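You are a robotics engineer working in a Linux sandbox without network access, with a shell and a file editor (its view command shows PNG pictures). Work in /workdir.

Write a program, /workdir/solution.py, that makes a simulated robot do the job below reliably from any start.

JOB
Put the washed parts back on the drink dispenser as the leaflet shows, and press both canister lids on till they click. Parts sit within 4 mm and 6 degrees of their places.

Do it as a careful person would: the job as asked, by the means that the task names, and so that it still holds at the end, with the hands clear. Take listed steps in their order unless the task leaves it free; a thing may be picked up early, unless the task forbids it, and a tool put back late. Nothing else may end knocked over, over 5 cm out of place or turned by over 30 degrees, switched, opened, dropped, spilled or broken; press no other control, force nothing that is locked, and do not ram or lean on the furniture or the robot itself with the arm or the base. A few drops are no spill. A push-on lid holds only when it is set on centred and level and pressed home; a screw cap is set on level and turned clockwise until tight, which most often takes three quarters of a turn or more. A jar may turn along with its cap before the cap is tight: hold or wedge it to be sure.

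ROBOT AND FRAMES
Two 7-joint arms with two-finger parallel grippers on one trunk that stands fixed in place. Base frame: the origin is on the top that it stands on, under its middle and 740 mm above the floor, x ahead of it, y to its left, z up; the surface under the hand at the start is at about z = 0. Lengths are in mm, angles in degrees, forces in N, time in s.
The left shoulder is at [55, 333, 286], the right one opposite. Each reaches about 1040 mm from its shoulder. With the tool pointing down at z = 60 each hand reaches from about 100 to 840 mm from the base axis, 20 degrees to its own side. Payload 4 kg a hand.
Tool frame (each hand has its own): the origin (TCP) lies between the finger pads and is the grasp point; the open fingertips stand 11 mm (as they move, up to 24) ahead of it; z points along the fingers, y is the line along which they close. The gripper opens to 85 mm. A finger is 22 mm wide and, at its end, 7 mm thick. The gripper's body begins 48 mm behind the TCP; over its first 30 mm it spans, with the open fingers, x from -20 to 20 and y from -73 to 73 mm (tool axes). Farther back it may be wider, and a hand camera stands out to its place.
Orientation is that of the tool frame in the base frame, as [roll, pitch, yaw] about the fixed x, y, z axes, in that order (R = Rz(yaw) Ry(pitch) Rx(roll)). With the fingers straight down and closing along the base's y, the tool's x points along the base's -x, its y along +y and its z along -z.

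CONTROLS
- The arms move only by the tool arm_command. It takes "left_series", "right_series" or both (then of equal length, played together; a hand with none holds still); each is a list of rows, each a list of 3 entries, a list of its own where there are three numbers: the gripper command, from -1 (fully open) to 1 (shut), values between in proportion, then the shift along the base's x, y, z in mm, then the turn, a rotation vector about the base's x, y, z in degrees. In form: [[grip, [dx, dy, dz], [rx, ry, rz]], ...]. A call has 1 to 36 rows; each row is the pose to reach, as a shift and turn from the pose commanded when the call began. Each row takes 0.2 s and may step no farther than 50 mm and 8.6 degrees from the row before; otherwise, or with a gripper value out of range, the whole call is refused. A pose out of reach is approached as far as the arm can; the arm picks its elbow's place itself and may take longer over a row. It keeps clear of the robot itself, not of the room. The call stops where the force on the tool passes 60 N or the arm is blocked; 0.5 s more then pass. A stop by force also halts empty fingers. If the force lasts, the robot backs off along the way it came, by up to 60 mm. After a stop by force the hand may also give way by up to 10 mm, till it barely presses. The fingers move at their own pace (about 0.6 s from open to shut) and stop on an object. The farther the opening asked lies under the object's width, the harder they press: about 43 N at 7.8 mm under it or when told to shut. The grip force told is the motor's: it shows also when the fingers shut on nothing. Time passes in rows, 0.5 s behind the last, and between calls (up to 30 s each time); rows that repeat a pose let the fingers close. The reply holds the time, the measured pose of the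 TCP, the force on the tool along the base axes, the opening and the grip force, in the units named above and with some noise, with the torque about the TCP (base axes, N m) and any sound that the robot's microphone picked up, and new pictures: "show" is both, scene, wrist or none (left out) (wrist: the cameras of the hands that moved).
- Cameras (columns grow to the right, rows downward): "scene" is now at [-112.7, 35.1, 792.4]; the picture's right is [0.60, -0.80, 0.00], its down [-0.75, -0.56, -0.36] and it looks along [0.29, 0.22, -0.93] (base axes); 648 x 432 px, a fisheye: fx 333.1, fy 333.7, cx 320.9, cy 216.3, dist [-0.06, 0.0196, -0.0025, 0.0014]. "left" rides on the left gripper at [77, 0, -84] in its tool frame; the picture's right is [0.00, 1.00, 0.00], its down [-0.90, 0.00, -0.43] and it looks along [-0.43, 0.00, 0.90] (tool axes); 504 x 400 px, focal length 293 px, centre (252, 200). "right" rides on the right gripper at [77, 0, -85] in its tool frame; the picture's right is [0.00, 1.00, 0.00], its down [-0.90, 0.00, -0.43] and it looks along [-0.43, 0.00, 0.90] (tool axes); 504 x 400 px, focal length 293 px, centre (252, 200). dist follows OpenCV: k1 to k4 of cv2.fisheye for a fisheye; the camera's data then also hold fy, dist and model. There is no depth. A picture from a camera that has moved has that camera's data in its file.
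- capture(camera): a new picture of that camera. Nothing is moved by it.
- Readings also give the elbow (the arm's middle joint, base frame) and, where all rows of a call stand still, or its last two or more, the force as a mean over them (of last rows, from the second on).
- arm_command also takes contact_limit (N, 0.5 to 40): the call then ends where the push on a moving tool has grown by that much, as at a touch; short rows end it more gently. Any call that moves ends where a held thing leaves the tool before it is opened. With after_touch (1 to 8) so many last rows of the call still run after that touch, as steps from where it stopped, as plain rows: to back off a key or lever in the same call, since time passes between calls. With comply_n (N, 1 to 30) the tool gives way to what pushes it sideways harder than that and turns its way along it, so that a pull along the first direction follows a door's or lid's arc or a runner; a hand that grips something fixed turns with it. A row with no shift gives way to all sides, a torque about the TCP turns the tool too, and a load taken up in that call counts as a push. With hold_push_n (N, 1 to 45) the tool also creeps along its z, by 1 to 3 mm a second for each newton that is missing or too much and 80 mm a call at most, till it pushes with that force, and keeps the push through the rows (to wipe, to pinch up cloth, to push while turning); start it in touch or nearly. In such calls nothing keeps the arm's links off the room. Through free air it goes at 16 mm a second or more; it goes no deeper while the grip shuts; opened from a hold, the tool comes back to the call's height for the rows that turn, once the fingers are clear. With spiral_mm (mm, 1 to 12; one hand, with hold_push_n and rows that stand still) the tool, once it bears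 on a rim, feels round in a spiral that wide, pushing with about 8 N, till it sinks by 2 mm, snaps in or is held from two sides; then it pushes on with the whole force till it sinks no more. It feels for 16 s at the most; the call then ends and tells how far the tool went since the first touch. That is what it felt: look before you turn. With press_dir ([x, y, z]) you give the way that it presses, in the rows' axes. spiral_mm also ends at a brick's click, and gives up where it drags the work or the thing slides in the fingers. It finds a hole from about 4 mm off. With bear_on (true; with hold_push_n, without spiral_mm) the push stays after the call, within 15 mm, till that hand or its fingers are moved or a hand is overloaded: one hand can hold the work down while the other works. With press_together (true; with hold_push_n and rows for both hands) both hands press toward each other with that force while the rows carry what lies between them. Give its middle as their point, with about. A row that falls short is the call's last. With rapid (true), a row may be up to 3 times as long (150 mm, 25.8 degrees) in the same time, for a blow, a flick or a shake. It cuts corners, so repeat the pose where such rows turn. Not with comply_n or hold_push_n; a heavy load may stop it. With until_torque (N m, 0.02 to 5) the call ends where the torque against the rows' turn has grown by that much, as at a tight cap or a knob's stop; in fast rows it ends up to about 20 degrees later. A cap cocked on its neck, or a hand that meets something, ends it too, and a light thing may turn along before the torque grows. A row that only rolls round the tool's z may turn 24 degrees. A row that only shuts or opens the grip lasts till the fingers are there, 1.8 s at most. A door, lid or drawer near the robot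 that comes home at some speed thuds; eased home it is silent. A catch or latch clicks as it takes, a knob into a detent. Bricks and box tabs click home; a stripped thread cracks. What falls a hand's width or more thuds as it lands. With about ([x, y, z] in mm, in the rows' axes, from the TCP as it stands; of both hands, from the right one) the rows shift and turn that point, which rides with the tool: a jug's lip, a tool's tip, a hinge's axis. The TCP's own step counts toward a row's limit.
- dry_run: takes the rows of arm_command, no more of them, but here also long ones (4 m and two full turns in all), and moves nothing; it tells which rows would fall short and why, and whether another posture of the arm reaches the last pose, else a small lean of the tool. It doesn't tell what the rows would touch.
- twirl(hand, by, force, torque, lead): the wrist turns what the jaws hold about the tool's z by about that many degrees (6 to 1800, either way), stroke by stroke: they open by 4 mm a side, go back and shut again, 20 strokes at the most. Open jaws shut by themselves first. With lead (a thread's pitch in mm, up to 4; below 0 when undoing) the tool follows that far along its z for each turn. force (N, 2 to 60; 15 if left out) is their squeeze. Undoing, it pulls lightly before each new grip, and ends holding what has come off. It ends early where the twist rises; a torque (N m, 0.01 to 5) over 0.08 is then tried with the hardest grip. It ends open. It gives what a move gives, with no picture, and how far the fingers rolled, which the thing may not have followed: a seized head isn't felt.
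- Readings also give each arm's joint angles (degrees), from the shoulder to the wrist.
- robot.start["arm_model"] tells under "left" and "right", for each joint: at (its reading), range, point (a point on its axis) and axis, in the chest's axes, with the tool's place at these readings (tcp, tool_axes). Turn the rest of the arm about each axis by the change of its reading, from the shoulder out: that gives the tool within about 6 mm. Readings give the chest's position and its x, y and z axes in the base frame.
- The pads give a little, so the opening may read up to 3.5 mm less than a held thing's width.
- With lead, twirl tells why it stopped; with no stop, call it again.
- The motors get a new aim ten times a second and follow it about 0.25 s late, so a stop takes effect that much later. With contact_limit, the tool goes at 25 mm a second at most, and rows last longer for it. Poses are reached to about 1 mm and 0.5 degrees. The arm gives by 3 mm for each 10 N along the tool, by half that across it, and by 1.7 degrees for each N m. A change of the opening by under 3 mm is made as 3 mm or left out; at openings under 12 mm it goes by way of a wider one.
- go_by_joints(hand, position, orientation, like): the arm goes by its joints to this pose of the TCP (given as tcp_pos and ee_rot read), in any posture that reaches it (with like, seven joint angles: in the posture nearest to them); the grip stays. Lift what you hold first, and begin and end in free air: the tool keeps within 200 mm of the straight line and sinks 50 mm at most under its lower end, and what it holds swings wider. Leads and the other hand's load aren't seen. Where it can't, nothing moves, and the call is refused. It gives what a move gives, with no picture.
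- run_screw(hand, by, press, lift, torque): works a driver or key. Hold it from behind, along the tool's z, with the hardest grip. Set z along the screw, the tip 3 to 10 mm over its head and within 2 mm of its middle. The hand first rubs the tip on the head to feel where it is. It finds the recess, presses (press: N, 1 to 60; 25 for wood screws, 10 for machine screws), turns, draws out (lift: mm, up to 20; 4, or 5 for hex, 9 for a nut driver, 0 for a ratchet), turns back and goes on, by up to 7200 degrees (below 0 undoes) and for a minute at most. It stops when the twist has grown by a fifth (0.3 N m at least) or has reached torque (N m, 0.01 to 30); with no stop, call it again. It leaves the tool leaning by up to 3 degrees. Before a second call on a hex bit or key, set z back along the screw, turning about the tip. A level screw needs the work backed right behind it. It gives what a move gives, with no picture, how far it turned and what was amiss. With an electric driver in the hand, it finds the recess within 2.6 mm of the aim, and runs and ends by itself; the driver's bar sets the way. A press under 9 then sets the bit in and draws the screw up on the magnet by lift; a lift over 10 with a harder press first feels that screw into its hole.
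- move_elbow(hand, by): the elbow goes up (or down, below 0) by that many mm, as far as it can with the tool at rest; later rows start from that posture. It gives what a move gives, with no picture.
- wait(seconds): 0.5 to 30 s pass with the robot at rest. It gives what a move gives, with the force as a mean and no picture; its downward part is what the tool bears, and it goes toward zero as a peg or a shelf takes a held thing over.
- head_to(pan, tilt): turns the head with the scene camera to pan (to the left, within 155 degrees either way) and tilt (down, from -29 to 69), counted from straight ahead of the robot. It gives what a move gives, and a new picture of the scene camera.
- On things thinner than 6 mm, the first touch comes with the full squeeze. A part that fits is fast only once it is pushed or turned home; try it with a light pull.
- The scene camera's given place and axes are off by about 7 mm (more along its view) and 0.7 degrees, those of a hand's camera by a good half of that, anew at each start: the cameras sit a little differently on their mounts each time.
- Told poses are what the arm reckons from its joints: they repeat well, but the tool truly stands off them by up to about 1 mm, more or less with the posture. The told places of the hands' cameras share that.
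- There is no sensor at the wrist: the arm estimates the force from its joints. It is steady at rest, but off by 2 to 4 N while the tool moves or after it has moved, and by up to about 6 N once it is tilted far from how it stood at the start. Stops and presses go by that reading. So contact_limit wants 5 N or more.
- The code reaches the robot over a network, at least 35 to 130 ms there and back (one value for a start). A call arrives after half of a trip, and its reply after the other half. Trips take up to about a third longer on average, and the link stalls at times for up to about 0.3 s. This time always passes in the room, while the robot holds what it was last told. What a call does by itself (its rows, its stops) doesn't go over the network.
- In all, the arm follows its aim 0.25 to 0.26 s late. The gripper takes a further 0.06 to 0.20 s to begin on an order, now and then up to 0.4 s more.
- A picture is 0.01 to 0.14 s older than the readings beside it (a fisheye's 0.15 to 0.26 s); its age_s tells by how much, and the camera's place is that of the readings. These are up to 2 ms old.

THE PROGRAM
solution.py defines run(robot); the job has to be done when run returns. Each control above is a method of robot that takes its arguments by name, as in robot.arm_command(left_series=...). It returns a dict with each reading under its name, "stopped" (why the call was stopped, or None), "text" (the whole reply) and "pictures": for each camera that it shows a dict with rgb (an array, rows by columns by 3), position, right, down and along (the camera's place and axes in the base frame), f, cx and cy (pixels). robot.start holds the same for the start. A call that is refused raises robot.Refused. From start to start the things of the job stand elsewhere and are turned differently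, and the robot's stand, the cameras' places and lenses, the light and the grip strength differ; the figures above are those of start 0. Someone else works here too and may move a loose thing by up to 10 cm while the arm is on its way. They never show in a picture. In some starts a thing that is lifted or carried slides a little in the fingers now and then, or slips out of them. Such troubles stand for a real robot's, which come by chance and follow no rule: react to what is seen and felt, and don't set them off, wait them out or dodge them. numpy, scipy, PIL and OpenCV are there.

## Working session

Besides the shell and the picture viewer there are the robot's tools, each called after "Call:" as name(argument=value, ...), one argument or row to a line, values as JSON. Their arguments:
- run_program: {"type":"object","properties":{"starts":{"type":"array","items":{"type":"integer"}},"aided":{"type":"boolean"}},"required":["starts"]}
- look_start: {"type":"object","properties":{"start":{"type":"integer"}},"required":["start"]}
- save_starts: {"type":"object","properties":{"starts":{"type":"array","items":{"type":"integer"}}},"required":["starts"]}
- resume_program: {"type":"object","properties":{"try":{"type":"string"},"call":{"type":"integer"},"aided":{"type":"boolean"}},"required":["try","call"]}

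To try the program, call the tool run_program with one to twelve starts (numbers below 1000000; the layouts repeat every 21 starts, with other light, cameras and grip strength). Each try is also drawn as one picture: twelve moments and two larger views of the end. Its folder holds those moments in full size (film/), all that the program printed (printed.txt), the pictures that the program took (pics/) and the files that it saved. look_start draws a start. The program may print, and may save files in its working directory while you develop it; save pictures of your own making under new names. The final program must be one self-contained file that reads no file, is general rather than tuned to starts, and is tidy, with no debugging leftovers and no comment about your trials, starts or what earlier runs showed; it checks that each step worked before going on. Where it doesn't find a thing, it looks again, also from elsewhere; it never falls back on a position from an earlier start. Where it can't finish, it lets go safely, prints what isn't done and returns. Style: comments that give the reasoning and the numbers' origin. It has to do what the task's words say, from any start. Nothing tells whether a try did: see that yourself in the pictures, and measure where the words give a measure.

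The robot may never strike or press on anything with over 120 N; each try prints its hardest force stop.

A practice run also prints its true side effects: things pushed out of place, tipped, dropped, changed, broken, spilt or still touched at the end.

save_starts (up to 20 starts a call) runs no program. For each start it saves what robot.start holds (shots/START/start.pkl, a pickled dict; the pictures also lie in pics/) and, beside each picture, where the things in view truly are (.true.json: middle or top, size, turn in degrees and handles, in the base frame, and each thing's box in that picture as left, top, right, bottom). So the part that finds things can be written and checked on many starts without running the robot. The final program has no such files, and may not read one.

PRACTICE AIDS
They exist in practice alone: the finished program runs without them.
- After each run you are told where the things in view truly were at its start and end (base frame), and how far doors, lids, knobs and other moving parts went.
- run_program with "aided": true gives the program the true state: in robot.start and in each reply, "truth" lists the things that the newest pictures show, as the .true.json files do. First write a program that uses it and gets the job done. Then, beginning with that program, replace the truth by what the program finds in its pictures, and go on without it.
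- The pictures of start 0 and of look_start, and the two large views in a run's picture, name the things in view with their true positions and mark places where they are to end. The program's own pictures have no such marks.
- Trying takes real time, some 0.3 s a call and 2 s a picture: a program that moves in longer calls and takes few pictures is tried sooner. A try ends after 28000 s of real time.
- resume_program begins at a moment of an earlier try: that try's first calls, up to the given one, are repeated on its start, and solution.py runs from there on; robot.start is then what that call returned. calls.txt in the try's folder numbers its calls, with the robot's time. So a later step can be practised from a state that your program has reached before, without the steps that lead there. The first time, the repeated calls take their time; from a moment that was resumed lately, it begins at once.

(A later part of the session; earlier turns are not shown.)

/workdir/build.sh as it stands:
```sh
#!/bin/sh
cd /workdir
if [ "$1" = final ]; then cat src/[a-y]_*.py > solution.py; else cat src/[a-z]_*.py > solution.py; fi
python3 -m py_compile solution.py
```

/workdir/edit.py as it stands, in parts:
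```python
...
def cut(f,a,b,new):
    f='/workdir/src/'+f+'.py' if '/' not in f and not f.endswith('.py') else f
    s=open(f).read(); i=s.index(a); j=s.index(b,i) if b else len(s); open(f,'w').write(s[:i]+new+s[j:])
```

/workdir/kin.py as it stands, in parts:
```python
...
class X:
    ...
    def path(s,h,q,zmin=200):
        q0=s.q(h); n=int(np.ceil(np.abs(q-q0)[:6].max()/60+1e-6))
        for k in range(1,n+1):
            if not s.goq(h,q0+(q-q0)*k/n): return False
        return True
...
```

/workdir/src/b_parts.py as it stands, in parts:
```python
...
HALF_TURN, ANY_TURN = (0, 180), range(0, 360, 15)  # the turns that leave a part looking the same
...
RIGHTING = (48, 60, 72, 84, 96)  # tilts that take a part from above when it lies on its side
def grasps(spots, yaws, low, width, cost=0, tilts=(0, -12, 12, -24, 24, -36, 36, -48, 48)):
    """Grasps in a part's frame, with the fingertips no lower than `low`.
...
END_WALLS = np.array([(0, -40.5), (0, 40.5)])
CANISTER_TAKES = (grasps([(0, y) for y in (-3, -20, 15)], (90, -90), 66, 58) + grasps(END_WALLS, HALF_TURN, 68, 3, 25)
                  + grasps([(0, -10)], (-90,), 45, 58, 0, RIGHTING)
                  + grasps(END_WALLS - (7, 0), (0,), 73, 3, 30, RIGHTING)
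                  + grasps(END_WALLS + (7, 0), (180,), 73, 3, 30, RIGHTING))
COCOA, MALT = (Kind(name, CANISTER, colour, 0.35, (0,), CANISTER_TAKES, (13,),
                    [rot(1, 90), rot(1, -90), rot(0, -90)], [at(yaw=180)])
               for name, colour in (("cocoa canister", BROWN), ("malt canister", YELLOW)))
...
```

```bash
cd /workdir && cat src/d_vision.py
```

```text
# ---------------------------------------------------------------------------------- seeing

def sample(image, pixels):
    """The image's values at pixel places given in a 2-D array of them; zero outside the image."""
    return cv2.remap(image, np.ascontiguousarray(pixels, np.float32), None, cv2.INTER_LINEAR)


def blur(image, sigma):
    return cv2.GaussianBlur(image, (0, 0), sigma)


class Mount:
    """How a camera truly sits, as a pose in the frame that the robot tells for it."""

    def __init__(self):
        self.T = np.eye(4)


def told_pose(picture):
    axes = np.array([picture["right"], picture["down"], picture["along"]]).T
    return pose(Rotation.from_matrix(axes).as_matrix(), picture["position"])


class View:
    """One picture, with its camera and what of the robot may stand in front: balls, and the finger pads."""

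    def __init__(self, picture, told, mount, balls, fingers=()):
        self.told, self.mount, self.dist = told, mount, picture.get("dist")
        self.focal = np.array([picture["f"], picture.get("fy") or picture["f"]])
        self.centre = np.array([picture["cx"], picture["cy"]]) - 0.5
        self.balls = balls[norm(balls[:, :3] - self.told[:3, 3], axis=1) > balls[:, 3] + 32]  # not its own housing
        self.fingers = fingers
        # The square root evens out edges in light and in shade.
        rgb = picture["rgb"].astype(np.float32)
        self.tone = np.sqrt(blur(rgb, 0.7) / np.float32(np.percentile(rgb, 90) + 1) + 0.02)
        # Edge directions as (cos, sin) of the doubled angle, about 1 long on any clear edge. Slow
        # ramps, as at shadows, are taken out first; the camera's grain sets what counts as clear.
        gx, gy = cv2.Sobel(self.tone, -1, 1, 0, scale=1 / 8), cv2.Sobel(self.tone, -1, 0, 1, scale=1 / 8)
        xx, xy, yy = (blur((a * b).sum(2), 0.6) for a, b in ((gx, gx), (gx, gy), (gy, gy)))
        self.grain = float(np.sqrt(np.percentile(xx + yy, 35)))
        crisp = np.maximum((gx * (gx - blur(gx, 3)) + gy * (gy - blur(gy, 3))).sum(2), 0)
        strongest = cv2.dilate(crisp, np.ones((5, 5))) + (3 * self.grain + 0.004) ** 2
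        strength = np.sqrt(crisp / strongest) * crisp / (crisp + (2 * self.grain) ** 2)
        self.lines = np.dstack([xx - yy, 2 * xy]) * (strength / (xx + yy + 1e-9))[..., None]
        # Colour, free of the camera's cast: the bulk of any picture is the grey counter.
        log = np.log(blur(rgb, 1.0) + 4)
        light = log[log[..., 1] > np.percentile(log[..., 1], 40)]
        self.colour = log - np.median(light, 0)

    @property
    def camera(self):
        return self.told @ self.mount.T

    @property
    def eye(self):
        return self.camera[:3, 3]

    def lens(self, points):
        """Pixels of points given in the camera's frame."""
        if self.dist is None:
            return points[..., :2] / np.maximum(points[..., 2:], 1) * self.focal + self.centre
        aside = norm(points[..., :2], axis=-1, keepdims=True) + 1e-9
        angle = np.arctan2(aside, points[..., 2:])
        angle = angle * np.polyval([*self.dist[::-1], 1], angle ** 2)
        return points[..., :2] / aside * angle * self.focal + self.centre

    def project(self, points):
        return self.lens(apply(inv(self.camera), points))

    def shows(self, points, margin=0.5):
        """Which points lie in the picture, and not behind the robot."""
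        shown = (np.abs(self.project(points) - self.centre) < self.centre - 4).all(-1)
        ray, to_ball = points[shown] - self.eye, self.balls[:, :3] - self.eye
        length = norm(ray, axis=1, keepdims=True)
        along = (ray / length) @ to_ball.T
        reach = self.balls[:, 3] + margin
        behind = ((to_ball ** 2).sum(1) - along ** 2 < reach ** 2) & (along > 0) & (along < length + self.balls[:, 3])
        shown[shown] = ~behind.any(1)
        return shown

    def trace(self, T, points, tangents):
        """Pixels, normals and pixels per mm along the edge, for edge points of a thing at pose T."""
        local = inv(self.camera) @ T
        pixels = self.lens(apply(local, points))
        along = self.lens(apply(local, points + tangents)) - pixels
        scale = norm(along, axis=-1) + 1e-9
        return pixels, along[..., ::-1] * [1, -1] / scale[..., None], scale

    def edges(self, thing, others=()):
        """The thing's edge points and tangents that this picture can show, and their share of all."""
        points, tangents = thing.shape.edges(apply(inv(thing.T), self.eye)[0])
        world = apply(thing.T, points)
        shown = self.shows(world)
        for other in (*others, *self.fingers):
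            if other is not thing and shown.any():
                into = inv(other.T)
                shown[shown] = ~other.shape.hides(apply(into, world[shown]), apply(into, self.eye)[0], 0.5)
        return points[shown], tangents[shown], shown.mean()

    def match(self, pixels, normals, tolerance):
        """How far along each normal the best edge lies, preferring near ones, and how clear it is."""
        reach = int(2.5 * tolerance + 2)
        offsets = np.arange(-reach, reach + 0.1, 0.5)
        across = pixels[:, None] + offsets[:, None] * normals[:, None]
        profile = sum(sample(self.tone, across + k * normals[:, None, ::-1] * [1, -1]) for k in (-1.5, 0, 1.5)) / 3
        slope = norm(profile[:, 2:] - profile[:, :-2], axis=2)
        before, here, after = slope[:, :-2], slope[:, 1:-1], slope[:, 2:]
        clear = here ** 2 / (here ** 2 + (3 * self.grain + 0.012) ** 2)
        worth = clear * (here >= after) * (here > before) * np.exp(-0.5 * (offsets[2:-2] / tolerance) ** 2)
        best = np.arange(len(pixels)), worth.argmax(1)
        fine = 0.25 * (before[best] - after[best]) / np.minimum(before[best] - 2 * here[best] + after[best], -1e-6)
        return offsets[2:-2][best[1]] + np.clip(fine, -0.25, 0.25), clear[best] * (worth[best] > 0.01)

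    def agreement(self, thing, others):
        """For each bit of edge that can show: how well the picture bears it out (up to 1), and its pixels."""
        points, tangents, share = self.edges(thing, others)
        if len(points) < 12:
            return np.zeros(1), np.ones(1), 0
        pixels, normals, scale = self.trace(thing.T, points, tangents)
        return (sample(self.lines, pixels[None])[0] * doubled(normals)).sum(1), scale * thing.shape.step, share

    def support(self, thing, others=()):
        """How well the picture bears the thing's edges out on average, and what share of them it could show."""
        agreement, lengths, share = self.agreement(thing, others)
        return np.average(agreement, weights=lengths), share

    def evidence(self, thing, others=()):
        """The pixels of edge that are borne out, less what a fit finds by chance."""
        agreement, lengths, _ = self.agreement(thing, others)
        return (agreement - 0.15) @ lengths

    def has_colour(self, thing, others=()):
        """Whether the picture has the colour of the thing's kind just inside its edges."""
        if thing.kind.colour is PALE and thing.T[2, 3] > 10:  # on the dispenser it takes on the tints round it
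            return True
        inside = 0.8 * self.edges(thing, others)[0] + 0.2 * thing.shape.middle
        red, green, blue = sample(self.colour, self.project(apply(thing.T, inside))[None])[0].T
        tint = np.median([green, red - green, blue - green], axis=1)
        return (thing.kind.colour[0] < tint).all() and (tint < thing.kind.colour[1]).all()


def doubled(normals):
    x, y = normals[..., 0], normals[..., 1]
    return np.stack([x * x - y * y, 2 * x * y], -1)


def fit(sights, freedom, tolerances, others=()):
    """Moves things and mounts till the models' edges lie on the pictures' (Gauss-Newton).

    sights: pairs of a thing and a view. freedom: for each body that may move, how far it is likely to
    be off, as three shifts and three turns in its own frame. tolerances: pixels, one for each round.
    """
    if not sights:
        return
    bodies = list(freedom)
    starts = [body.T for body in bodies]
    stiffness = 1 / (np.concatenate([freedom[body] for body in bodies]) + 1e-3) ** 2
    x = np.zeros(len(stiffness))
    for turn, tolerance in enumerate(tolerances):
        if turn % 3 == 0:
            shown = [view.edges(thing, others) for thing, view in sights]
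        H, g = np.diag(stiffness), -stiffness * x
        for (thing, view), (points, tangents, _) in zip(sights, shown):
            if len(points) < 8:
                continue
            pixels, normals, scale = view.trace(thing.T, points, tangents)
            gap, weight = view.match(pixels, normals, tolerance)
            weight = weight / (1 + (2 * gap / tolerance) ** 2) * np.minimum(scale * thing.shape.step / 10, 1)
            local = inv(view.camera) @ thing.T
            seen = apply(local, points)
            rate = np.stack([((view.lens(seen + step) - pixels) * normals).sum(1) for step in np.eye(3) / 10], 1) * 10
            J = np.zeros((len(points), len(x)))
            for body, lever, push in ((thing, points, rate @ local[:3, :3]), (view.mount, seen, -rate)):
                if body in freedom:
                    i = 6 * bodies.index(body)
                    J[:, i:i + 6] = np.c_[push, np.radians(np.cross(lever, push))]
            H += J.T @ (J * weight[:, None])
            g += J.T @ (weight * gap)
        x += np.linalg.solve(H, g)
        for body, start, six in zip(bodies, starts, x.reshape(-1, 6)):
            body.T = start @ nudge(six)


def settle(thing, views, others):
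    """Takes one of the poses that a thing is easily mistaken for, if the pictures clearly speak for it."""
    others = [other for other in others if other is not thing]
    for T in [thing.T @ mistake for mistake in thing.kind.mistakes]:
        rival = Thing(thing.kind, T)
        fit([(rival, view) for view in views], {rival: [2, 2, 0, 0, 0, 1]}, [3, 2, 1.5], others)
        if sum(view.evidence(rival, others) - view.evidence(thing, others) for view in views) > 10:
            thing.T = rival.T


def locate(view, thing, others, freedom, surprises):
    """Fits a thing where it is expected, unless the picture clearly speaks for one of some surprises.

    surprises: triples of the poses to try, the freedom to fit them with, and the support they must gain.
    """
    points, tangents, _ = view.edges(thing, others)
    _, normals, scale = view.trace(thing.T, points, tangents)
    lines, trials = blur(view.lines, 2.5), [(thing.T, freedom, 0)]
    for poses, loose, handicap in surprises if len(points) > 12 else ():
        pixels = view.project(apply(poses, points))
        scores = (sample(lines, pixels) * doubled(normals)).sum(2) @ scale
        for _ in range(min(4, len(poses) // 4)):  # the best few that look different
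            best = scores.argmax()
            trials.append((poses[best], loose, handicap))
            scores[norm(pixels - pixels[best], axis=2).mean(1) < 4] = -np.inf
    results = []
    for T, loose, handicap in trials:
        thing.T = T
        fit([(thing, view)], {thing: loose}, [5, 3, 2, 2, 1.5, 1.5], others)
        results.append((view.support(thing, others)[0] - handicap, thing.T))
    thing.T = max(results, key=lambda result: result[0])[1]


def candidates(view, shape, rest, yaws, centre, reach, cell, count):
    """The likeliest poses of a shape that rests in a given way, within a square on the counter.

    A level slice of the room looks the same wherever a thing stands in it. So the picture's edge
    directions are laid out on a grid for each height, and each edge point of the model, at each yaw,
    adds one shifted window of these grids to the score of all places at once.
    """
    half = int(reach / cell)
    rim = int(norm(np.abs(shape.middle) + shape.half) / cell) + int(norm(rest[:2, 3]) / cell) + 2
    ticks = np.arange(-half - rim, half + rim + 1) * cell
    grid = np.stack(np.meshgrid(centre[0] + ticks, centre[1] + ticks, [0], indexing="ij"), -1)[:, :, 0]
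    spread = max(0.6, 0.6 * cell * view.focal[0] / norm(view.eye - [*centre, 0]))
    lines, slices, scores = blur(view.lines, spread), {}, []
    for yaw in yaws:
        T = at(*centre, 0, yaw) @ rest
        points, tangents = shape.edges(apply(inv(T), view.eye)[0])
        points, tangents = (part[::len(points) // 120 + 1] for part in (points, tangents))
        _, normals, scale = view.trace(T, points, tangents)
        cells = np.round((apply(T, points) - [*centre, 0]) / cell).astype(int) + [rim, rim, 0]
        score = np.zeros((2 * half + 1, 2 * half + 1), np.float32)
        for (i, j, level), weights in zip(cells, doubled(normals) * scale[:, None] / scale.sum()):
            if level not in slices:
                slices[level] = cv2.split(sample(lines, view.project(grid + [0, 0, level * cell])))
            for layer, weight in zip(slices[level], weights):
                cv2.scaleAdd(layer[i:i + len(score), j:j + len(score)], weight, score, score)
        scores.append(score)
    best = np.max(scores, 0)
    peaks = np.argwhere(best == cv2.dilate(best, np.ones((7, 7))))
    peaks = peaks[np.argsort(-best[tuple(peaks.T)])[:count]]
    return [(best[i, j], at(*grid[i + rim, j + rim], yaws[np.argmax([s[i, j] for s in scores])]) @ rest)
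            for i, j in peaks]
```

```bash
cd /workdir && cat src/g_find.py; cat /tmp/t44.py; cat /tmp/t12.py; cat sm.sh lg.sh edit.py
```

```text
# ---------------------------------------------------------------------------------- finding things

ON_COUNTER = [4, 4, 0, 0, 0, 3]  # the freedom of a thing that stands on the counter

LEANS = nudge([(x, y, z, a, b, 0) for x in range(-6, 7, 3) for y in range(-6, 7, 3) for z in range(-12, 13, 4)
               for a in range(-20, 21, 5) for b in range(-20, 21, 5)])  # how a fallen part may lie off the level


class Scout:
    """Finds the dispenser, the leaflet and the parts, and learns how the cameras sit."""

    MOUNT_FREEDOM = [2, 2, 2, 0.4, 0.4, 0.4]

    def __init__(self, body):
        self.body, self.room = body, body.room
        pictures = body.robot.start["pictures"]
        self.views = [body.view(pictures[hand.side], hand) for hand in body.hands]
        self.scenes = [body.view(pictures["scene"])]
        self.pad_sights = [self.sight_pads(hand, pictures[hand.side]) for hand in body.hands]

    def sight_pads(self, hand, picture):
        """The pads' place is known exactly, so their picture shows how the hand's camera is shifted."""
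        thing, view = pads(hand.width, hand.tool), View(picture, told_pose(picture), hand.mount, np.zeros((0, 4)))
        points, tangents, _ = view.edges(thing)
        _, normals, scale = view.trace(thing.T, points, tangents)
        across, along = np.arange(-11.0, 12), np.arange(-27, 28, 1.5)  # it is least sure along its view
        shifts = np.array(list(itertools.product(across, across, along)))
        pixels = view.lens(apply(inv(view.told) @ thing.T, points) - shifts[:, None])
        scores = (sample(blur(view.lines, 1.5), pixels) * doubled(normals) * scale[:, None]).sum((1, 2))
        hand.mount.T = at(*shifts[scores.argmax()])
        fit([(thing, view)], {hand.mount: self.MOUNT_FREEDOM}, [3, 2, 2, 1.5, 1.5, 1])
        return thing, view

    def dispenser_guesses(self, view):
        """Likely poses of the dispenser round the largest red patch; its tower looks alike from both sides."""
        red, green, blue = np.moveaxis(view.colour, -1, 0)
        reddish = (red - green > 0.3) & (np.abs(green - blue) < (red - green) / 2)
        ticks = np.arange(-1100.0, 1101, 20)
        grid = np.stack(np.meshgrid(ticks, ticks, [120], indexing="ij"), -1)[:, :, 0]
        patch = cv2.blur(sample(reddish.astype(np.float32), view.project(grid)) * view.shows(grid), (9, 9))
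        if patch.max() < 0.2:
            return []
        centre = grid[np.unravel_index(patch.argmax(), patch.shape)][:2]
        return [T @ flip for _, T in candidates(view, DISPENSER.shape, np.eye(4), range(0, 360, 6), centre, 140, 5, 2)
                for flip in (np.eye(4), at(0, 110, 0, 180))]

    def dispenser_in(self, view, guess):
        """How much a picture speaks for the dispenser near a pose, and its best fit there."""
        if view.support(Thing(DISPENSER, guess))[1] < 0.1:
            return 0, guess
        _, T = candidates(view, DISPENSER.shape, np.eye(4), yaw_of(guess) + np.arange(-4, 5, 2), guess[:2, 3], 28, 4, 1)[0]
        thing = Thing(DISPENSER, T)
        fit([(thing, view)], {thing: [10, 10, 6, 1, 1, 4]}, [4, 3, 3, 2, 2, 1.5])
        amount = len(view.edges(thing)[0]) / len(DISPENSER.shape.points)
        return (view.support(thing)[0] - 0.25) * amount, at(*thing.T[:2, 3], 0, yaw_of(thing.T))  # 0.25 is chance

    def turn_head(self, pan, tilt):
        reply = self.body.order("head_to", pan=float(np.clip(pan, -150, 150)), tilt=float(np.clip(tilt, 30, 68)))
        self.scenes.append(self.body.view(reply["pictures"]["scene"]))
        return self.scenes[-1]

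    def swing_arms(self):
        """Turns each arm outward, high above the counter, as it may be hiding something."""
        for hand in self.body.hands:
            spots = self.body.parking(hand, max(hand.q[0] - 25, -130))
            self.body.park(hand, spots[hand.arm.forward(spots)[0][:, 2, 3] > 400])

    def find_dispenser(self):
        views = self.views + self.scenes
        for pan in (60, 0, -60, None):
            verdicts = [[self.dispenser_in(view, guess) for view in views]
                        for guess in itertools.chain(*map(self.dispenser_guesses, views))]
            best = max(verdicts, key=lambda verdict: sum(worth for worth, _ in verdict), default=[(0, None)])
            worth, T = max(best, key=lambda item: item[0])
            if worth > 0.08:
                self.room.dispenser = Thing(DISPENSER, T, np.eye(4))
                self.room.things = [self.room.dispenser]
                return
            if pan is not None:
                self.swing_arms()
                views = [self.turn_head(pan, 55)] + [self.body.look(hand) for hand in self.body.hands]
        raise Trouble("the dispenser is not to be seen")

    def leaflet_in(self, view):
        """The best fit of a sheet that faces the front and is full of print, with its worth."""
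        D, found = self.room.dispenser, [(0, None)]
        sheet = np.array(list(itertools.product(range(-190, 191, 10), range(-130, 131, 10), [0])))
        yaws = yaw_of(D.T) + np.arange(-30, 31, 3)
        for centre in apply(D.T, np.array([(x, 330, 0) for x in (-320, 0, 320)])):
            for _, T in candidates(view, LEAFLET.shape, EASEL, yaws, centre[:2], 170, 8, 3):
                thing = Thing(LEAFLET, T)
                fit([(thing, view)], {thing: [10, 6, 10, 1, 3, 3]}, [4, 3, 3, 2, 2, 1.5], [D])
                support, share = view.support(thing, [D])
                face = apply(thing.T, sheet)
                face = face[view.shows(face)]
                eye = apply(inv(thing.T), view.eye)[0]  # seen edge-on, any long line would pass for a sheet
                if share > 0.6 and len(face) and eye[2] > 0.2 * norm(eye) and not thing.overlaps(D):
                    found.append((support * norm(sample(view.lines, view.project(face)[None]), axis=2).mean(), thing))
        return max(found, key=lambda item: item[0])

    def find_leaflet(self):
        """The leaflet's easel is only an obstacle; the head camera shows it whole unless an arm is in front."""
        x, y, _ = apply(self.room.dispenser.T, np.array([150, 250, 0]))[0] - HEAD_POST[-1, :3]
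        for turn in range(5):
            view = self.turn_head(np.degrees(np.arctan2(y, x)), 50) if turn else self.scenes[0]
            if view.support(self.room.dispenser)[1] > 0.3:
                fit([(self.room.dispenser, view)], {view.mount: [5, 5, 8, 0.6, 0.6, 0.6]}, [4, 3, 3, 2, 2, 1.5])
            worth, thing = self.leaflet_in(view)
            if worth > 0.08:
                sights = [(thing, view) for view in [view] + self.views if view.support(thing)[1] > 0.2]
                fit(sights, {thing: [10, 6, 10, 1, 2, 2]}, [6, 4, 4, 3, 2, 2], self.room.things)
                self.room.things.append(thing)
                return
            if turn:
                self.swing_arms()

    def sightings(self, view, kinds, centres, reach, known):
        """Parts that the picture bears out on the counter round some centres, each with its worth."""
        found = []
        for kind, centre in itertools.product(kinds, centres):
            for score, T in candidates(view, kind.shape, np.eye(4), kind.yaws, centre[:2], reach, 3, 3):
                thing = Thing(kind, T)
                if score > 0.12 and view.support(thing, known)[1] > 0.55 and view.has_colour(thing, known):
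                    fit([(thing, view)], {thing: ON_COUNTER}, [3, 2, 1.5, 1], known)
                    settle(thing, [view], known)
                    support, share = view.support(thing, known)
                    if support > kind.least and not any(map(thing.overlaps, known)):
                        found.append(((support - kind.least) * share ** 2 * len(kind.shape.points) ** 0.5, thing))
        return found

    def missing(self, things):
        """The kinds of which `things` has too few, once for each missing part."""
        kinds = [kind for kind, _ in STEPS]
        for thing in things:
            if thing.kind in kinds:
                kinds.remove(thing.kind)
        return kinds

    def outlooks(self, spots):
        """Postures to look down from, each with its hand and the spots that it should show."""
        found = []
        for hand, view in zip(self.body.hands, self.views):
            q = self.room.waypoints(hand, (315, 390), (-144, -72, 0, 72, 144))
            q = q[(self.room.gaps(hand, q, [OPEN]) >= GATE).all(1)]
            for posture, camera in zip(q, hand.arm.forward(q)[0] @ hand.sight):
                local = apply(inv(camera), spots)  # the fingers fill the picture's lower corners
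                shown = (np.abs(view.lens(local) - view.centre + [0, 30]) < view.centre - [35, 65]).all(1)
                found.append((hand, posture, shown & self.plain_from(camera[:3, 3], spots)))
        return found

    def plain_from(self, eye, spots):
        """Which spots are near enough to an eye for small parts to show, and not behind the dispenser."""
        into = inv(self.room.dispenser.T)
        behind = DISPENSER.shape.hides(apply(into, spots), apply(into, eye)[0], 15)
        return (norm(spots - eye, axis=1) < 600) & ~behind

    def tour(self, views, centre=None):
        """Yields pictures of the counter, each with the spots it shows: of all of it, or from a centre outward."""
        D = self.room.dispenser
        spots = np.array(list(itertools.product(range(-580, 661, 40), range(-300, 341, 40), [10])), float)
        spots = spots[DISPENSER.shape.distance(spots) > 30]
        if centre is not None:  # what fell may also lie in the dispenser, or on it
            spots = np.r_[spots, [(x, y, 40 if y < 0 else 200) for x in range(-60, 61, 40) for y in range(-70, 91, 40)]]
        spots = apply(D.T, spots)
        feet = np.array([(0, 0, 0)] + [hand.arm.shoulder for hand in self.body.hands])
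        spots = spots[norm((spots[:, None] - feet)[..., :2], axis=2).min(1) > 90]
        want = np.ones(len(spots)) if centre is None else 0.001 + np.exp(-norm(spots[:, :2] - centre[:2], axis=1) / 60)
        outlooks, views = self.outlooks(spots), list(views)
        for _ in range(24):
            if not views:
                worth = [want[shown].sum() / (5000 + np.abs(q - hand.q) @ LEVERS) for hand, q, shown in outlooks]
                hand, q, shown = outlooks.pop(int(np.argmax(worth)))
                want[shown] *= 0.5
                try:
                    self.body.travel(hand, q)
                except Trouble:
                    continue
                self.body.grip(hand, OPEN)
                views.append(self.body.look(hand))
            view = views.pop(0)
            shown = view.shows(spots, 20) & self.plain_from(view.eye, spots)
            want[shown] *= 0.2
            yield view, spots[shown]

    def survey(self, views=()):
        """Looks over the counter till no part is missing; faint sightings count only after many pictures."""
        D, known, sightings, seen, surest = self.room.dispenser, list(self.room.things), [], [], 0
        tiles = apply(D.T, np.array(list(itertools.product(range(-500, 601, 180), range(-250, 301, 180), [10]))))
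        wanted = self.missing(known)
        for view, spots in self.tour(views):
            seen.append(view)
            worth, T = self.dispenser_in(view, D.T) if len(known) == 1 else (0, None)
            if worth > max(surest, 0.06):  # a hand's camera places the dispenser better than the head's
                surest, D.T = worth, T
            centres = [tile for tile in tiles if (norm(spots - tile, axis=1) < 150).any()]
            sightings += self.sightings(view, dict.fromkeys(wanted), centres, 96, known)
            things, sure = list(known), list(known)
            for worth, thing in sorted(sightings, key=lambda item: -item[0]):
                if thing.kind in self.missing(things) and not any(map(thing.overlaps, things)):
                    things.append(thing)
                    sure += [thing] * int(worth > 3 - 0.2 * len(seen))
            self.room.things, wanted = things, self.missing(sure)
            if not wanted:
                break
        return seen

    def borne_out(self, thing, views, freedom):
        """Fits a part to the pictures that show it. Gives its spare support, or -1 where it can't be."""
        things, kind = self.room.things, thing.kind
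        views = [view for view in views if view.support(thing, things)[1] > 0.4]
        fit([(thing, view) for view in views], {thing: freedom}, [6, 4, 3, 2, 1.5, 1.5], things)
        settle(thing, views, things)
        supports = np.array([view.support(thing, things) for view in views])
        twins = [other for other in things if other.kind is kind and norm((other.T - thing.T)[:3, 3]) < 20]
        if len(views) < 2 or twins or supports[:, 1].min() < 0.3 or apply(thing.T, kind.shape.hull)[:, 2].min() < -4:
            return -1
        coloured = any(view.has_colour(thing, things) for view in views)
        return np.average(supports[:, 0], weights=supports[:, 1]) - kind.least if coloured else -1

    def fallen_in(self, views, lost, seat):
        """The best fit, to two or more pictures, of a part that fell: it may lean on something or lie on its side."""
        kind, things, found = lost.kind, self.room.things, [(0, None)]
        levels = {0, 28}  # the counter and the low parts; the dispenser's foot, bridge and tower, and the part's seat
        if DISPENSER.shape.distance(apply(inv(self.room.dispenser.T), lost.T[:3, 3] * [1, 1, 0]))[0] < 40:
            levels |= {12, 133, 165, round(seat[2, 3])}
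        for view, level, rest in itertools.product(views[-2:], levels, kind.rests):
            yaws = kind.yaws if rest is kind.rests[0] else range(0, 360, 8)
            for score, T in candidates(view, kind.shape, at(z=level) @ rest, yaws, lost.T[:2, 3], 150, 3, 3):
                flat, free = Thing(kind, T), Thing(kind, T)
                if score > 0.08 and view.support(flat, things)[1] > 0.4:
                    locate(view, free, things, [3] * 6, [(T @ LEANS, [3] * 6, 0)])
                    worth = self.borne_out(free, views, [6] * 6)
                    if free.T[2, 2] > 0.9 and not any(free.overlaps(other, 8) for other in things):
                        free.T = at(*free.T[:2, 3], 0, yaw_of(free.T))  # there is nothing for it to lean on
                        worth = self.borne_out(free, views, ON_COUNTER)
                    found.append((worth, free))
                    if flat.loose:  # a free fit always gains a little, so it has to be clearly better
                        found.append((self.borne_out(flat, views, ON_COUNTER) + 0.05, flat))
        return max(found, key=lambda item: item[0])

    def recover(self, lost, seat):
        """Looks for a part that fell or was moved, from where it last was outward; gives it if it is near there."""
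        hand = min(self.body.hands, key=lambda hand: norm((hand.tool - lost.T)[:3, 3]))
        views, found = [], [(0, None)]
        for view, _ in self.tour([self.body.look(hand)], lost.T[:3, 3]):
            views.append(view)
            self.refresh(view)
            if len(views) > 1:
                found.append(self.fallen_in(views, lost, seat))
            worth, thing = max(found, key=lambda item: item[0])
            if worth > 0.16 - 0.025 * len(views) and thing:
                self.room.things.append(thing)
                return thing
            if len(views) == 6:
                break
        self.survey()
        return None

    def calibrate(self):
        """Fits the hand cameras' mounts and all things together, to every picture taken so far."""
        things = self.room.things
        sights = [(thing, view) for thing in things for view in self.views
                  if np.prod(view.support(thing, things)) > 0.4 * thing.kind.least]
        freedom = {thing: ON_COUNTER for thing in things}
        freedom.update({hand.mount: self.MOUNT_FREEDOM for hand in self.body.hands})
        fit(sights + self.pad_sights, freedom, [4, 3, 3, 2, 2, 1.5, 1.5, 1, 1], things)
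        for thing in things:
            settle(thing, [view for seen, view in sights if seen is thing], things)

    def find_all(self):
        self.find_dispenser()
        self.views = self.survey(self.views)
        self.calibrate()
        self.find_leaflet()
        self.room.floor = 0

    def refresh(self, view, wanted=None):
        """Measures the loose parts in a close picture anew, and tells whether the wanted one is in sight."""
        things, seen = self.room.things, False
        for thing in things:
            if thing.kind.takes and thing.loose and (thing is wanted or view.support(thing, things)[1] > 0.7):
                others = [other for other in things if other is not thing]
                trial = Thing(thing.kind, thing.T)
                fit([(trial, view)], {trial: ON_COUNTER}, [6, 4, 3, 2, 1.5, 1.5], others)
                least = thing.kind.least * (0.7 if thing is wanted else 1)  # it may show only in part
                found = [trial] if view.support(trial, others)[0] > least else []
                if not found or thing is wanted:  # it may have been moved by a hand's width
                    found += [new for _, new in self.sightings(view, [thing.kind], [thing.T[:, 3]], 110, others)]
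                if found:
                    thing.T = max(found, key=lambda new: view.evidence(new, others)).T
                    seen |= thing is wanted
        return seen


__import__('sys').path.insert(0,'/workdir')
from dev import *
from multiprocessing import Pool
# stress: the wanted part lies on its side; is there a plan?
class J(Job):
    def __init__(s,room,H): s.room=room; s.body=type('B',(),dict(hands=H))
    def take(s,plan): s.first=plan
    def deliver(s,h,way,goal): s.place=goal(); return s.first.thing
names=sys.argv[3].split(',')
def one(n):
    rng=np.random.default_rng(n+int(sys.argv[2]))
    st=pickle.load(open(f'shots/{n}/start.pkl','rb')); H=[Hand(st,s) for s in ('left','right')]; H[0].other,H[1].other=H[1],H[0]
    room=Room(); room.things=[t for t in layout(n) if t.kind is not DISPENSER]+[true_D(n)]; room.floor=0
    room.dispenser=room.things[-1]; job=J(room,H); out=[]
    for kind,seat in STEPS:
        c=[t for t in room.things if t.kind is kind and t.seat is None]; goal=room.dispenser.T@seat
        if not c: t=Thing(kind,goal); t.seat=seat; room.things.append(t); continue
        t=c[0]; T0=t.T
        for r,rest in enumerate(kind.rests[1:] if any(x in kind.name for x in names) else ()):
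            for _ in range(80):
                u=rng.uniform(0,1)**2; p=T0[:2,3]*(1-u)+goal[:2,3]*u+rng.normal(0,45,2)
                t.T=at(*p,0,rng.uniform(0,360))@rest
                P=apply(t.T,t.shape.hull)
                if room.distance(P,0,t).min()>5 and norm(P[:,None,:2]-[(0,0),(55,333),(55,-333)],axis=2).min()>65: break
            else: continue
            t1=time.time(); T1=t.T; room.close=CLOSE; how='direct'
            p=job.plan([t],goal,kind.stages[0])
            if not p:
                can=False
                for h in H:
                    for g in kind.takes:
                        if not can: can=np.isfinite(room.postures(h,T1@kind.turns@g.tool,reaching(g.width),t)[1]).any()
                how='notake'
                if can:
                    try: job.relay(t,goal); how='relay'; p=job.first
                    except Trouble as e: how='fail'
            out.append((kind.name,r,how,time.time()-t1,n,T1[:2,3],p and round(float(np.degrees(np.arccos(-p.grasp.tool[2,2]))))))
        t.T=goal; t.seat=seat
    return out
with Pool(2) as p: R=sum(p.map(one,eval(sys.argv[1]),1),[])
from collections import Counter
for k in dict.fromkeys((r[0].split()[-1],r[1]) for r in R):
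    S=[r for r in R if (r[0].split()[-1],r[1])==k]
    print(k,dict(Counter(r[2] for r in S)),'tilts',dict(Counter(r[6] for r in S)),'time',np.percentile([r[3] for r in S],[50,100]))
__import__('sys').path.insert(0,'/workdir')
from dev import *
from multiprocessing import Pool
EXTRA={4:(270,600),12:(270,500),19:(320,550)}
class Done(Exception): pass
class J(Job):
    def __init__(s,room,H): s.room=room; s.body=type('B',(),dict(hands=H))
    def take(s,plan): s.first=plan
    def deliver(s,h,way,goal): s.place=goal(); return s.first.thing
def one(n):
    st=pickle.load(open(f'shots/{n}/start.pkl','rb')); H=[Hand(st,s) for s in ('left','right')]; H[0].other,H[1].other=H[1],H[0]
    room=Room(); room.things=layout(n); room.floor=0
    if n in EXTRA: room.things.append(Thing(DISPENSER,at(*EXTRA[n],0,-90)))
    room.dispenser=[t for t in room.things if t.kind is DISPENSER][0]; out=f'{n} {room.dispenser.T[:2,3]}: '; t0=time.time(); job=J(room,H)
    f=lambda p:f'{p.hand.side[0]}{p.cost:.0f}/{np.degrees(np.arccos(-p.grasp.tool[2,2])):.0f}'
    for kind,seat in STEPS:
        c=[t for t in room.things if t.kind is kind and t.seat is None]; goal=room.dispenser.T@seat
        if not c: t=Thing(kind,goal); t.seat=seat; room.things.append(t); out+=' ?'; continue
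        p=job.plan(c,goal,kind.stages[0]); out+=f' {kind.name.split()[-1][:3]}:'
        if not p:
            t=c[0]; t1=time.time()
            try:
                out+=f'{t.T[:2,3]}'; job.relay(t,goal); out+=f'{f(job.first)}>{t.T[:2,3]}({time.time()-t1:.0f}s)'; p=job.plan(c,goal,kind.stages[0])
            except Trouble as e: out+=f'FAIL({time.time()-t1:.0f}s)'
        if p: t=p.thing; out+=f(p)
        t.T=goal; t.seat=seat
    return out+f' {time.time()-t0:.0f}s'
with Pool(2) as p:
    for o in p.imap(one,eval(sys.argv[1])): print(o,flush=True)
#!/bin/bash
# sm.sh RUNPREFIX : troubles of each start
for d in runs/$1_start*; do echo "== $d"; grep -E "^>>|REFUSED|Error|Traceback" $d/log.txt | grep -v -E "trials|below|sits|peck 0 0 short|^>> pressed .* 1$" | sed -e 's/position.*like.*}//' | cut -c1-150 | uniq -c | head -${2:-14}; done
#!/bin/bash
# lg.sh RUN [pattern] : compact log
grep -v "^sightings" runs/$1/log.txt | sed -e 's/  */ /g' -e 's/\[ /[/g' -e 's/like=\[[^]]*\]//' -e 's/orientation=\[[^]]*\]//' -e 's/position=\[[^]]*\]//' -e 's/np.float[0-9]*//g' -e 's/arm_command //' -e 's/go_by_joints hand=/J /' -e 's/_series=/ /' -e 's/contact_limit/cl/' -e 's/ t=[0-9.None]*//' | grep -E "${2:-.}"
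def sub(f,a,b,n=1):
    f='/workdir/src/'+f+'.py' if '/' not in f and not f.endswith('.py') else f
    s=open(f).read(); assert s.count(a)>=1,(f,a); open(f,'w').write(s.replace(a,b) if n==0 else s.replace(a,b,n))
def cut(f,a,b,new):
    f='/workdir/src/'+f+'.py' if '/' not in f and not f.endswith('.py') else f
    s=open(f).read(); i=s.index(a); j=s.index(b,i) if b else len(s); open(f,'w').write(s[:i]+new+s[j:])
```

```bash
cd /workdir && cat > /tmp/e10.py <<'E'
import sys; sys.path.insert(0,'/workdir')
from edit import *
cut('b_parts','CANISTER_TAKES =','COCOA, MALT =','''CANISTER_TAKES = (grasps([(0, y) for y in (-3, -20, 15)], (90, -90), 66, 58) + grasps(END_WALLS, HALF_TURN, 68, 3, 25)
                  + grasps([(0, -10)], (-90,), 45, 58, 0, RIGHTING)
                  + [grasp for x, yaw in ((-7, 0), (7, 180)) for low in (73, 78)
                     for grasp in grasps(END_WALLS + (x, 0), (yaw,), low, 3, 30, RIGHTING)])
''')
E
python3 /tmp/e10.py && ./build.sh && cat /tmp/t45.py | head -30 && time python3 /tmp/t44.py "range(0,21,2)" 0 cocoa
```

```text
__import__('sys').path.insert(0,'/workdir')
from dev import *
for kind in (ROTOR,FUNNEL,COCOA):
  for rest in kind.rests[1:]:
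    print(kind.name,rest[2].round(2).tolist())
    for g in kind.takes:
        T=rest@kind.turns@g.tool; b=np.concatenate([hand_balls(w) for w in reaching(g.width)])
        z=(apply(T,b[:,:3])[...,2]-b[:,3]).min(1); i=z.argmax()
        if z[i]>0: print('  ',g.tool[:3,3],g.width,'tilt',round(np.degrees(np.arccos(-g.tool[2,2]))),'from vertical',round(np.degrees(np.arccos(-T[i,2,2]))),'cam up' if T[i,2,0]>0 else 'cam down','gap',z[i].round(1))
('canister', 0) {'direct': 4, 'notake': 4, 'relay': 1, 'fail': 2} tilts {36: 5, None: 6} time [  0.3 184.3]
('canister', 1) {'direct': 8, 'notake': 2, 'fail': 1} tilts {36: 5, 60: 2, 48: 1, None: 3} time [ 0.3 19.8]
('canister', 2) {'relay': 5, 'notake': 2, 'direct': 2, 'fail': 2} tilts {84: 2, None: 4, 36: 2, 72: 2, 48: 1} time [ 3.7 21.2]
real	3m43.263s
user	5m2.315s
sys	0m0.348s
```

```bash
cd /workdir && time python3 /tmp/t12.py "range(21)" 2>&1 | cut -c1-260
```

```text
0 [270. 300.]:  pan:r45/12 gri:r36/0 bri:r9/0 fun:l32/12 fun:l32/12 hoo:l27/12 hoo:l30/12 can:l19/0 can:l25/12 rot:l22/0 rot:l23/0 lid:l26/0 lid:r28/0 7s
1 [450. -80.]:  pan:[913.   9.]r64/36>[650. 170.](9s)l29/0 gri:l21/12 bri:r21/12 fun:r26/0 fun:r26/0 hoo:l23/0 hoo:l24/0 can:l33/0 can:l22/0 rot:l22/0 rot:l39/0 lid:r25/0 lid:r34/24 20s
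2 [270. 350.]:  pan:r61/12 gri:r42/0 bri:l21/12 fun:l30/12 fun:l32/12 hoo:l27/12 hoo:l47/36 can:l36/0 can:l21/0 rot:l23/0 rot:l23/0 lid:l26/0 lid:l26/0 7s
3 [320. 650.]:  pan:l39/12 gri:l25/12 bri:l22/0 fun:l26/0 fun:l36/24 hoo:l23/0 hoo:l23/0 can:l40/0 can:l34/0 rot:l24/0 rot:l29/12 lid:l23/0 lid:l35/24 5s
4 [270. 600.]:  pan:l41/24 gri:l37/12 bri:[259. 442.]r29/24>[370. 350.](3s)l12/0 fun:l25/0 fun:l36/24 hoo:l23/0 hoo:l28/12 can:l10/0 can:l18/0 rot:l22/0 rot:[ 124. 1123.]l24/24>[220. 850.](3s)l22/0 lid:l24/0 lid:l24/0 10s
5 [320. 350.]:  pan:r35/12 gri:r20/12 bri:l18/12 fun:l27/0 fun:l29/0 hoo:l23/0 hoo:l24/0 can:l37/0 can:l20/0 rot:l21/0 rot:l22/0 lid:l23/0 lid:l23/0 6s
6 [320. 350.]:  pan:r37/12 gri:r20/12 bri:l17/0 fun:l27/0 fun:l28/0 hoo:l23/0 hoo:l28/12 can:l14/0 can:l22/0 rot:l23/0 rot:l30/12 lid:l24/0 lid:l48/24 7s
7 [270. 600.]:  pan:l43/24 gri:l52/48 bri:[224. 430.]r27/24>[320. 400.](3s)l22/0 fun:l25/0 fun:l26/0 ? ? can:l12/0 can:l25/0 rot:l25/0 rot:l38/12 lid:l23/0 lid:l23/0 7s
8 [320. 650.]:  pan:l36/12 gri:l19/0 bri:l23/12 fun:l25/0 fun:l29/12 hoo:l22/0 hoo:l46/36 can:l50/24 can:l17/0 rot:l23/0 rot:l23/0 lid:l22/0 lid:l29/12 5s
9 [320. 350.]:  pan:r36/12 gri:r20/12 bri:l19/12 fun:l27/0 fun:l31/12 hoo:l23/0 hoo:l24/0 can:l40/0 can:l19/0 rot:l21/0 rot:l22/0 lid:l23/0 lid:l23/0 6s
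10 [320. 250.]:  pan:r33/0 gri:r20/0 bri:l19/12 fun:l27/0 fun:l26/0 hoo:l23/0 hoo:l39/24 can:l40/12 can:l18/0 rot:l23/0 rot:l23/0 lid:l24/0 lid:r21/0 8s
11 [320. 650.]:  pan:l41/24 gri:l47/24 bri:l15/0 fun:l29/12 fun:l30/12 hoo:l22/0 ? can:l34/0 can:l17/0 rot:[ 461. 1110.]l35/36>[320. 900.](3s)l23/0 ? lid:l22/0 lid:l44/0 6s
12 [270. 500.]:  pan:l42/24 gri:l47/0 bri:l31/12 fun:l26/0 fun:l29/12 hoo:l22/0 hoo:l26/0 can:l34/0 can:l17/0 rot:l23/0 rot:l23/0 lid:l23/0 lid:l23/0 6s
13 [270. 350.]:  pan:r61/12 gri:r42/0 bri:l21/12 fun:l31/12 fun:l32/12 hoo:l28/12 hoo:l37/12 can:l15/0 can:l23/0 rot:l23/0 rot:l23/0 lid:l24/0 lid:l26/0 7s
14 [320. 350.]:  pan:r40/12 gri:r20/12 bri:l18/12 fun:l27/0 fun:l31/12 hoo:l23/0 ? can:l11/0 can:l19/0 rot:l21/0 rot:l21/0 lid:l23/0 lid:l22/0 5s
15 [320. 450.]:  pan:r42/24 gri:l43/0 bri:l19/12 fun:l26/0 fun:l30/12 hoo:l22/0 hoo:r37/24 can:l10/0 can:l20/0 rot:l22/0 rot:l29/12 lid:l22/0 lid:l29/12 6s
16 [320. 650.]:  pan:l42/24 gri:l38/24 bri:l31/0 fun:l25/0 fun:l37/24 hoo:l34/24 hoo:l35/24 can:l16/12 can:l16/0 rot:l22/0 rot:l41/12 lid:l21/0 lid:l41/12 5s
17 [270. 350.]:  pan:r58/12 gri:r41/0 bri:l20/12 fun:l30/12 fun:l31/12 hoo:l28/12 hoo:l30/12 can:l28/12 can:l20/0 rot:l22/0 rot:l21/0 lid:l24/0 lid:l24/0 6s
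18 [320. 300.]:  pan:r31/0 gri:r19/0 bri:r22/12 fun:l28/0 ? hoo:l24/0 hoo:l31/12 can:l15/0 can:l22/0 rot:l22/0 rot:l23/0 lid:l24/0 lid:l24/0 6s
19 [320. 550.]:  pan:l57/24 gri:[262. 339.]r16/0>[320. 300.](7s)l29/0 bri:l42/24 fun:l25/0 ? hoo:l23/0 hoo:l23/0 can:l11/0 can:l17/0 rot:l22/0 rot:l28/12 lid:l21/0 lid:l23/0 11s
20 [270. 300.]:  pan:r46/24 gri:r53/0 bri:l19/12 fun:l31/12 fun:l30/12 hoo:l28/12 hoo:l28/12 can:l49/48 can:l18/0 rot:l22/0 rot:l22/0 lid:l23/0 lid:l23/0 7s
real	1m18.997s
user	2m32.824s
sys	0m0.254s
```

```bash
cd /workdir && sed -i 's/^DROPS = .*/DROPS = {"malt canister": (1, 55, 30), "powder rotor": (1, 50, 30)}/' src/z_dev.py && ./build.sh
```

```text
(no output)
```

Call:
run_program(
  starts=[54,56,57,60],
  aided=true,
)

```text
start 54: the program ran to its end; ended at 681 s after 385 calls; force stops 0; side effects: none; picture: runs/028_start54/film.png
truly, at the start (base frame, mm): drip pan middle [208.0, 137.0, 12.0], turned 60.0 degrees; cup grid middle [131.0, -70.0, 11.0], turned -77.0 degrees; bowl bridge middle [285.0, 296.0, 13.0], turned 2.0 degrees; mixing funnel middle [524.0, 783.0, 23.0], turned -24.0 degrees; steam hood middle [72.0, 661.0, 10.0], turned -80.0 degrees; cocoa canister middle [242.0, 665.0, 45.0], turned -92.0 degrees; powder rotor middle [318.0, 853.0, 37.0], turned -163.0 degrees; mixing funnel middle [491.0, 636.0, 23.0], turned -57.0 degrees; steam hood middle [277.0, 937.0, 10.0], turned 30.0 degrees; malt canister middle [236.0, 758.0, 45.0], turned -78.0 degrees; powder rotor middle [425.0, 746.0, 37.0], turned -88.0 degrees; canister lid middle [399.0, -10.0, 10.0], turned 26.0 degrees; canister lid middle [426.0, 146.0, 10.0], turned -105.0 degrees; leaflet middle [603.0, 149.0, 133.0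], turned -92.0 degrees; tiffin lid middle [315.0, -148.0, 10.0], turned -90.0 degrees
truly, at the end (base frame, mm): drip pan middle [220.0, 499.0, 24.0], turned -90.0 degrees; cup grid middle [221.0, 499.0, 38.0], turned 90.0 degrees; bowl bridge middle [238.0, 499.0, 138.0], turned 90.0 degrees; mixing funnel middle [238.0, 544.0, 136.0], turned -8.0 degrees; steam hood middle [237.0, 544.0, 161.0], turned -125.0 degrees; cocoa canister middle [300.0, 546.0, 210.0], turned -90.0 degrees; mixing funnel middle [238.0, 455.0, 136.0], turned -87.0 degrees; steam hood middle [237.0, 455.0, 161.0], turned -15.0 degrees; malt canister middle [298.0, 455.0, 210.0], turned -90.0 degrees; canister lid middle [325.0, 455.0, 258.0], turned 90.0 degrees; canister lid middle [327.0, 546.0, 258.0], turned 90.0 degrees; drink dispenser middle [270.0, 500.0, 87.0], turned -90.0 degrees; tiffin handle middle [308.0, -315.0, 21.0], turned -90.0 degrees; tiffin lid middle [315.0, -148.0, 10.0], turned -90.0 degrees; leaflet middle [603.0, 149.0, 133.0], turned -92.0 degrees; medium tiffin tin middle [213.0, -245.0, 24.0], turned -90.0 degrees

start 56: the program ran to its end; ended at 768 s after 253 calls; force stops 0; side effects: none; picture: runs/028_start56/film.png
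truly, at the start (base frame, mm): drip pan middle [198.0, -130.0, 12.0], turned -92.0 degrees; cup grid middle [249.0, 61.0, 11.0], turned 11.0 degrees; bowl bridge middle [315.0, 182.0, 13.0], turned 0.0 degrees; mixing funnel middle [49.0, 613.0, 23.0], turned 33.0 degrees; steam hood middle [398.0, 574.0, 10.0], turned 14.0 degrees; cocoa canister middle [589.0, 511.0, 45.0], turned 92.0 degrees; powder rotor middle [248.0, 788.0, 37.0], turned -30.0 degrees; mixing funnel middle [367.0, 779.0, 23.0], turned -63.0 degrees; steam hood middle [307.0, 911.0, 10.0], turned 7.0 degrees; malt canister middle [189.0, 588.0, 45.0], turned -69.0 degrees; powder rotor middle [520.0, 645.0, 37.0], turned 114.0 degrees; canister lid middle [459.0, 50.0, 10.0], turned 114.0 degrees; canister lid middle [468.0, -121.0, 10.0], turned -55.0 degrees; leaflet middle [674.0, 42.0, 133.0], turned -83.0 degrees; drink dispenser middle [320.0, 350.0, 87.0], turned -90.0 degrees; tiffin lid middle [365.0, -298.0, 10.0], turned -90.0 degrees
truly, at the end (base frame, mm): drip pan middle [269.0, 350.0, 24.0], turned 90.0 degrees; cup grid middle [270.0, 350.0, 38.0], turned 90.0 degrees; bowl bridge middle [288.0, 350.0, 138.0], turned 90.0 degrees; mixing funnel middle [288.0, 304.0, 136.0], turned -117.0 degrees; steam hood middle [289.0, 395.0, 161.0], turned -1.0 degrees; cocoa canister middle [349.0, 395.0, 210.0], turned -90.0 degrees; powder rotor middle [248.0, 788.0, 37.0], turned -30.0 degrees; mixing funnel middle [289.0, 396.0, 136.0], turned -78.0 degrees; steam hood middle [289.0, 304.0, 161.0], turned 23.0 degrees; malt canister middle [410.0, 770.0, 29.0], turned 78.0 degrees; powder rotor middle [520.0, 645.0, 37.0], turned 114.0 degrees; canister lid middle [459.0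, 50.0, 10.0], turned 114.0 degrees; canister lid middle [468.0, -121.0, 10.0], turned -55.0 degrees; leaflet middle [674.0, 42.0, 133.0], turned -83.0 degrees

start 57: the program ran to its end; ended at 748 s after 269 calls; force stops 0; side effects: none; picture: runs/028_start57/film.png
truly, at the start (base frame, mm): drip pan middle [447.0, 86.0, 12.0], turned -92.0 degrees; cup grid middle [293.0, 178.0, 11.0], turned 0.0 degrees; bowl bridge middle [342.0, 285.0, 13.0], turned 4.0 degrees; mixing funnel middle [172.0, 624.0, 23.0], turned -4.0 degrees; steam hood middle [140.0, 480.0, 10.0], turned -133.0 degrees; cocoa canister middle [511.0, 714.0, 45.0], turned -87.0 degrees; powder rotor middle [111.0, 809.0, 37.0], turned -144.0 degrees; mixing funnel middle [457.0, 974.0, 23.0], turned 19.0 degrees; steam hood middle [285.0, 984.0, 10.0], turned -9.0 degrees; malt canister middle [317.0, 736.0, 45.0], turned -128.0 degrees; powder rotor middle [407.0, 613.0, 37.0], turned 138.0 degrees; canister lid middle [163.0, 97.0, 10.0], turned 7.0 degrees; canister lid middle [425.0, -88.0, 10.0], turned -100.0 degrees; leaflet middle [641.0, 67.0, 133.0], turned -97.0 degrees
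truly, at the end (base frame, mm): drip pan middle [269.0, 450.0, 24.0], turned -90.0 degrees; cup grid middle [269.0, 450.0, 38.0], turned 90.0 degrees; bowl bridge middle [288.0, 451.0, 138.0], turned -90.0 degrees; mixing funnel middle [288.0, 496.0, 136.0], turned -79.0 degrees; steam hood middle [287.0, 406.0, 161.0], turned -178.0 degrees; cocoa canister middle [348.0, 495.0, 210.0], turned -90.0 degrees; powder rotor middle [111.0, 809.0, 37.0], turned -144.0 degrees; mixing funnel middle [287.0, 406.0, 136.0], turned 79.0 degrees; steam hood middle [289.0, 496.0, 161.0], turned -173.0 degrees; malt canister middle [449.0, 744.0, 29.0], turned 80.0 degrees; powder rotor middle [418.0, 583.0, 37.0], turned 146.0 degrees; canister lid middle [163.0, 97.0, 10.0], turned 7.0 degrees; canister lid middle [425.0, -88.0, 10.0], turned -100.0 degrees; drink dispenser middle [320.0, 450.0, 87.0], turned -90.0 degrees; leaflet middle [641.0, 67.0, 133.0], turned -97.0 degrees

start 60: the program ran to its end; ended at 785 s after 433 calls; force stops 0; side effects: none; picture: runs/028_start60/film.png
truly, at the start (base frame, mm): drip pan middle [405.0, -138.0, 12.0], turned -73.0 degrees; cup grid middle [411.0, 49.0, 11.0], turned 178.0 degrees; bowl bridge middle [364.0, 144.0, 13.0], turned -178.0 degrees; mixing funnel middle [234.0, 804.0, 23.0], turned 18.0 degrees; steam hood middle [64.0, 566.0, 10.0], turned -141.0 degrees; cocoa canister middle [298.0, 516.0, 45.0], turned -121.0 degrees; powder rotor middle [590.0, 455.0, 37.0], turned 142.0 degrees; steam hood middle [366.0, 629.0, 10.0], turned 60.0 degrees; malt canister middle [498.0, 668.0, 45.0], turned -144.0 degrees; powder rotor middle [507.0, 489.0, 37.0], turned 169.0 degrees; canister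 lid middle [218.0, 44.0, 10.0], turned 160.0 degrees; canister lid middle [214.0, -258.0, 10.0], turned -17.0 degrees; leaflet middle [615.0, -15.0, 133.0], turned -91.0 degrees; drink dispenser middle [320.0, 300.0, 87.0], turned -90.0 degrees
truly, at the end (base frame, mm): drip pan middle [271.0, 301.0, 24.0], turned -90.0 degrees; cup grid middle [270.0, 300.0, 38.0], turned -90.0 degrees; bowl bridge middle [287.0, 300.0, 138.0], turned -90.0 degrees; mixing funnel middle [287.0, 345.0, 136.0], turned -42.0 degrees; steam hood middle [287.0, 255.0, 161.0], turned 128.0 degrees; cocoa canister middle [349.0, 346.0, 210.0], turned -90.0 degrees; mixing funnel middle [287.0, 255.0, 136.0], turned 122.0 degrees; steam hood middle [287.0, 345.0, 161.0], turned 31.0 degrees; malt canister middle [348.0, 255.0, 210.0], turned -90.0 degrees; canister lid middle [376.0, 346.0, 258.0], turned 90.0 degrees; canister lid middle [375.0, 255.0, 259.0], turned 90.0 degrees; drink dispenser middle [320.0, 300.0, 87.0], turned -90.0 degrees; leaflet middle [615.0, -15.0, 133.0], turned -91.0 degrees; leaflet middle [612.0, -750.0, 133.0], turned -90.0 degrees
```

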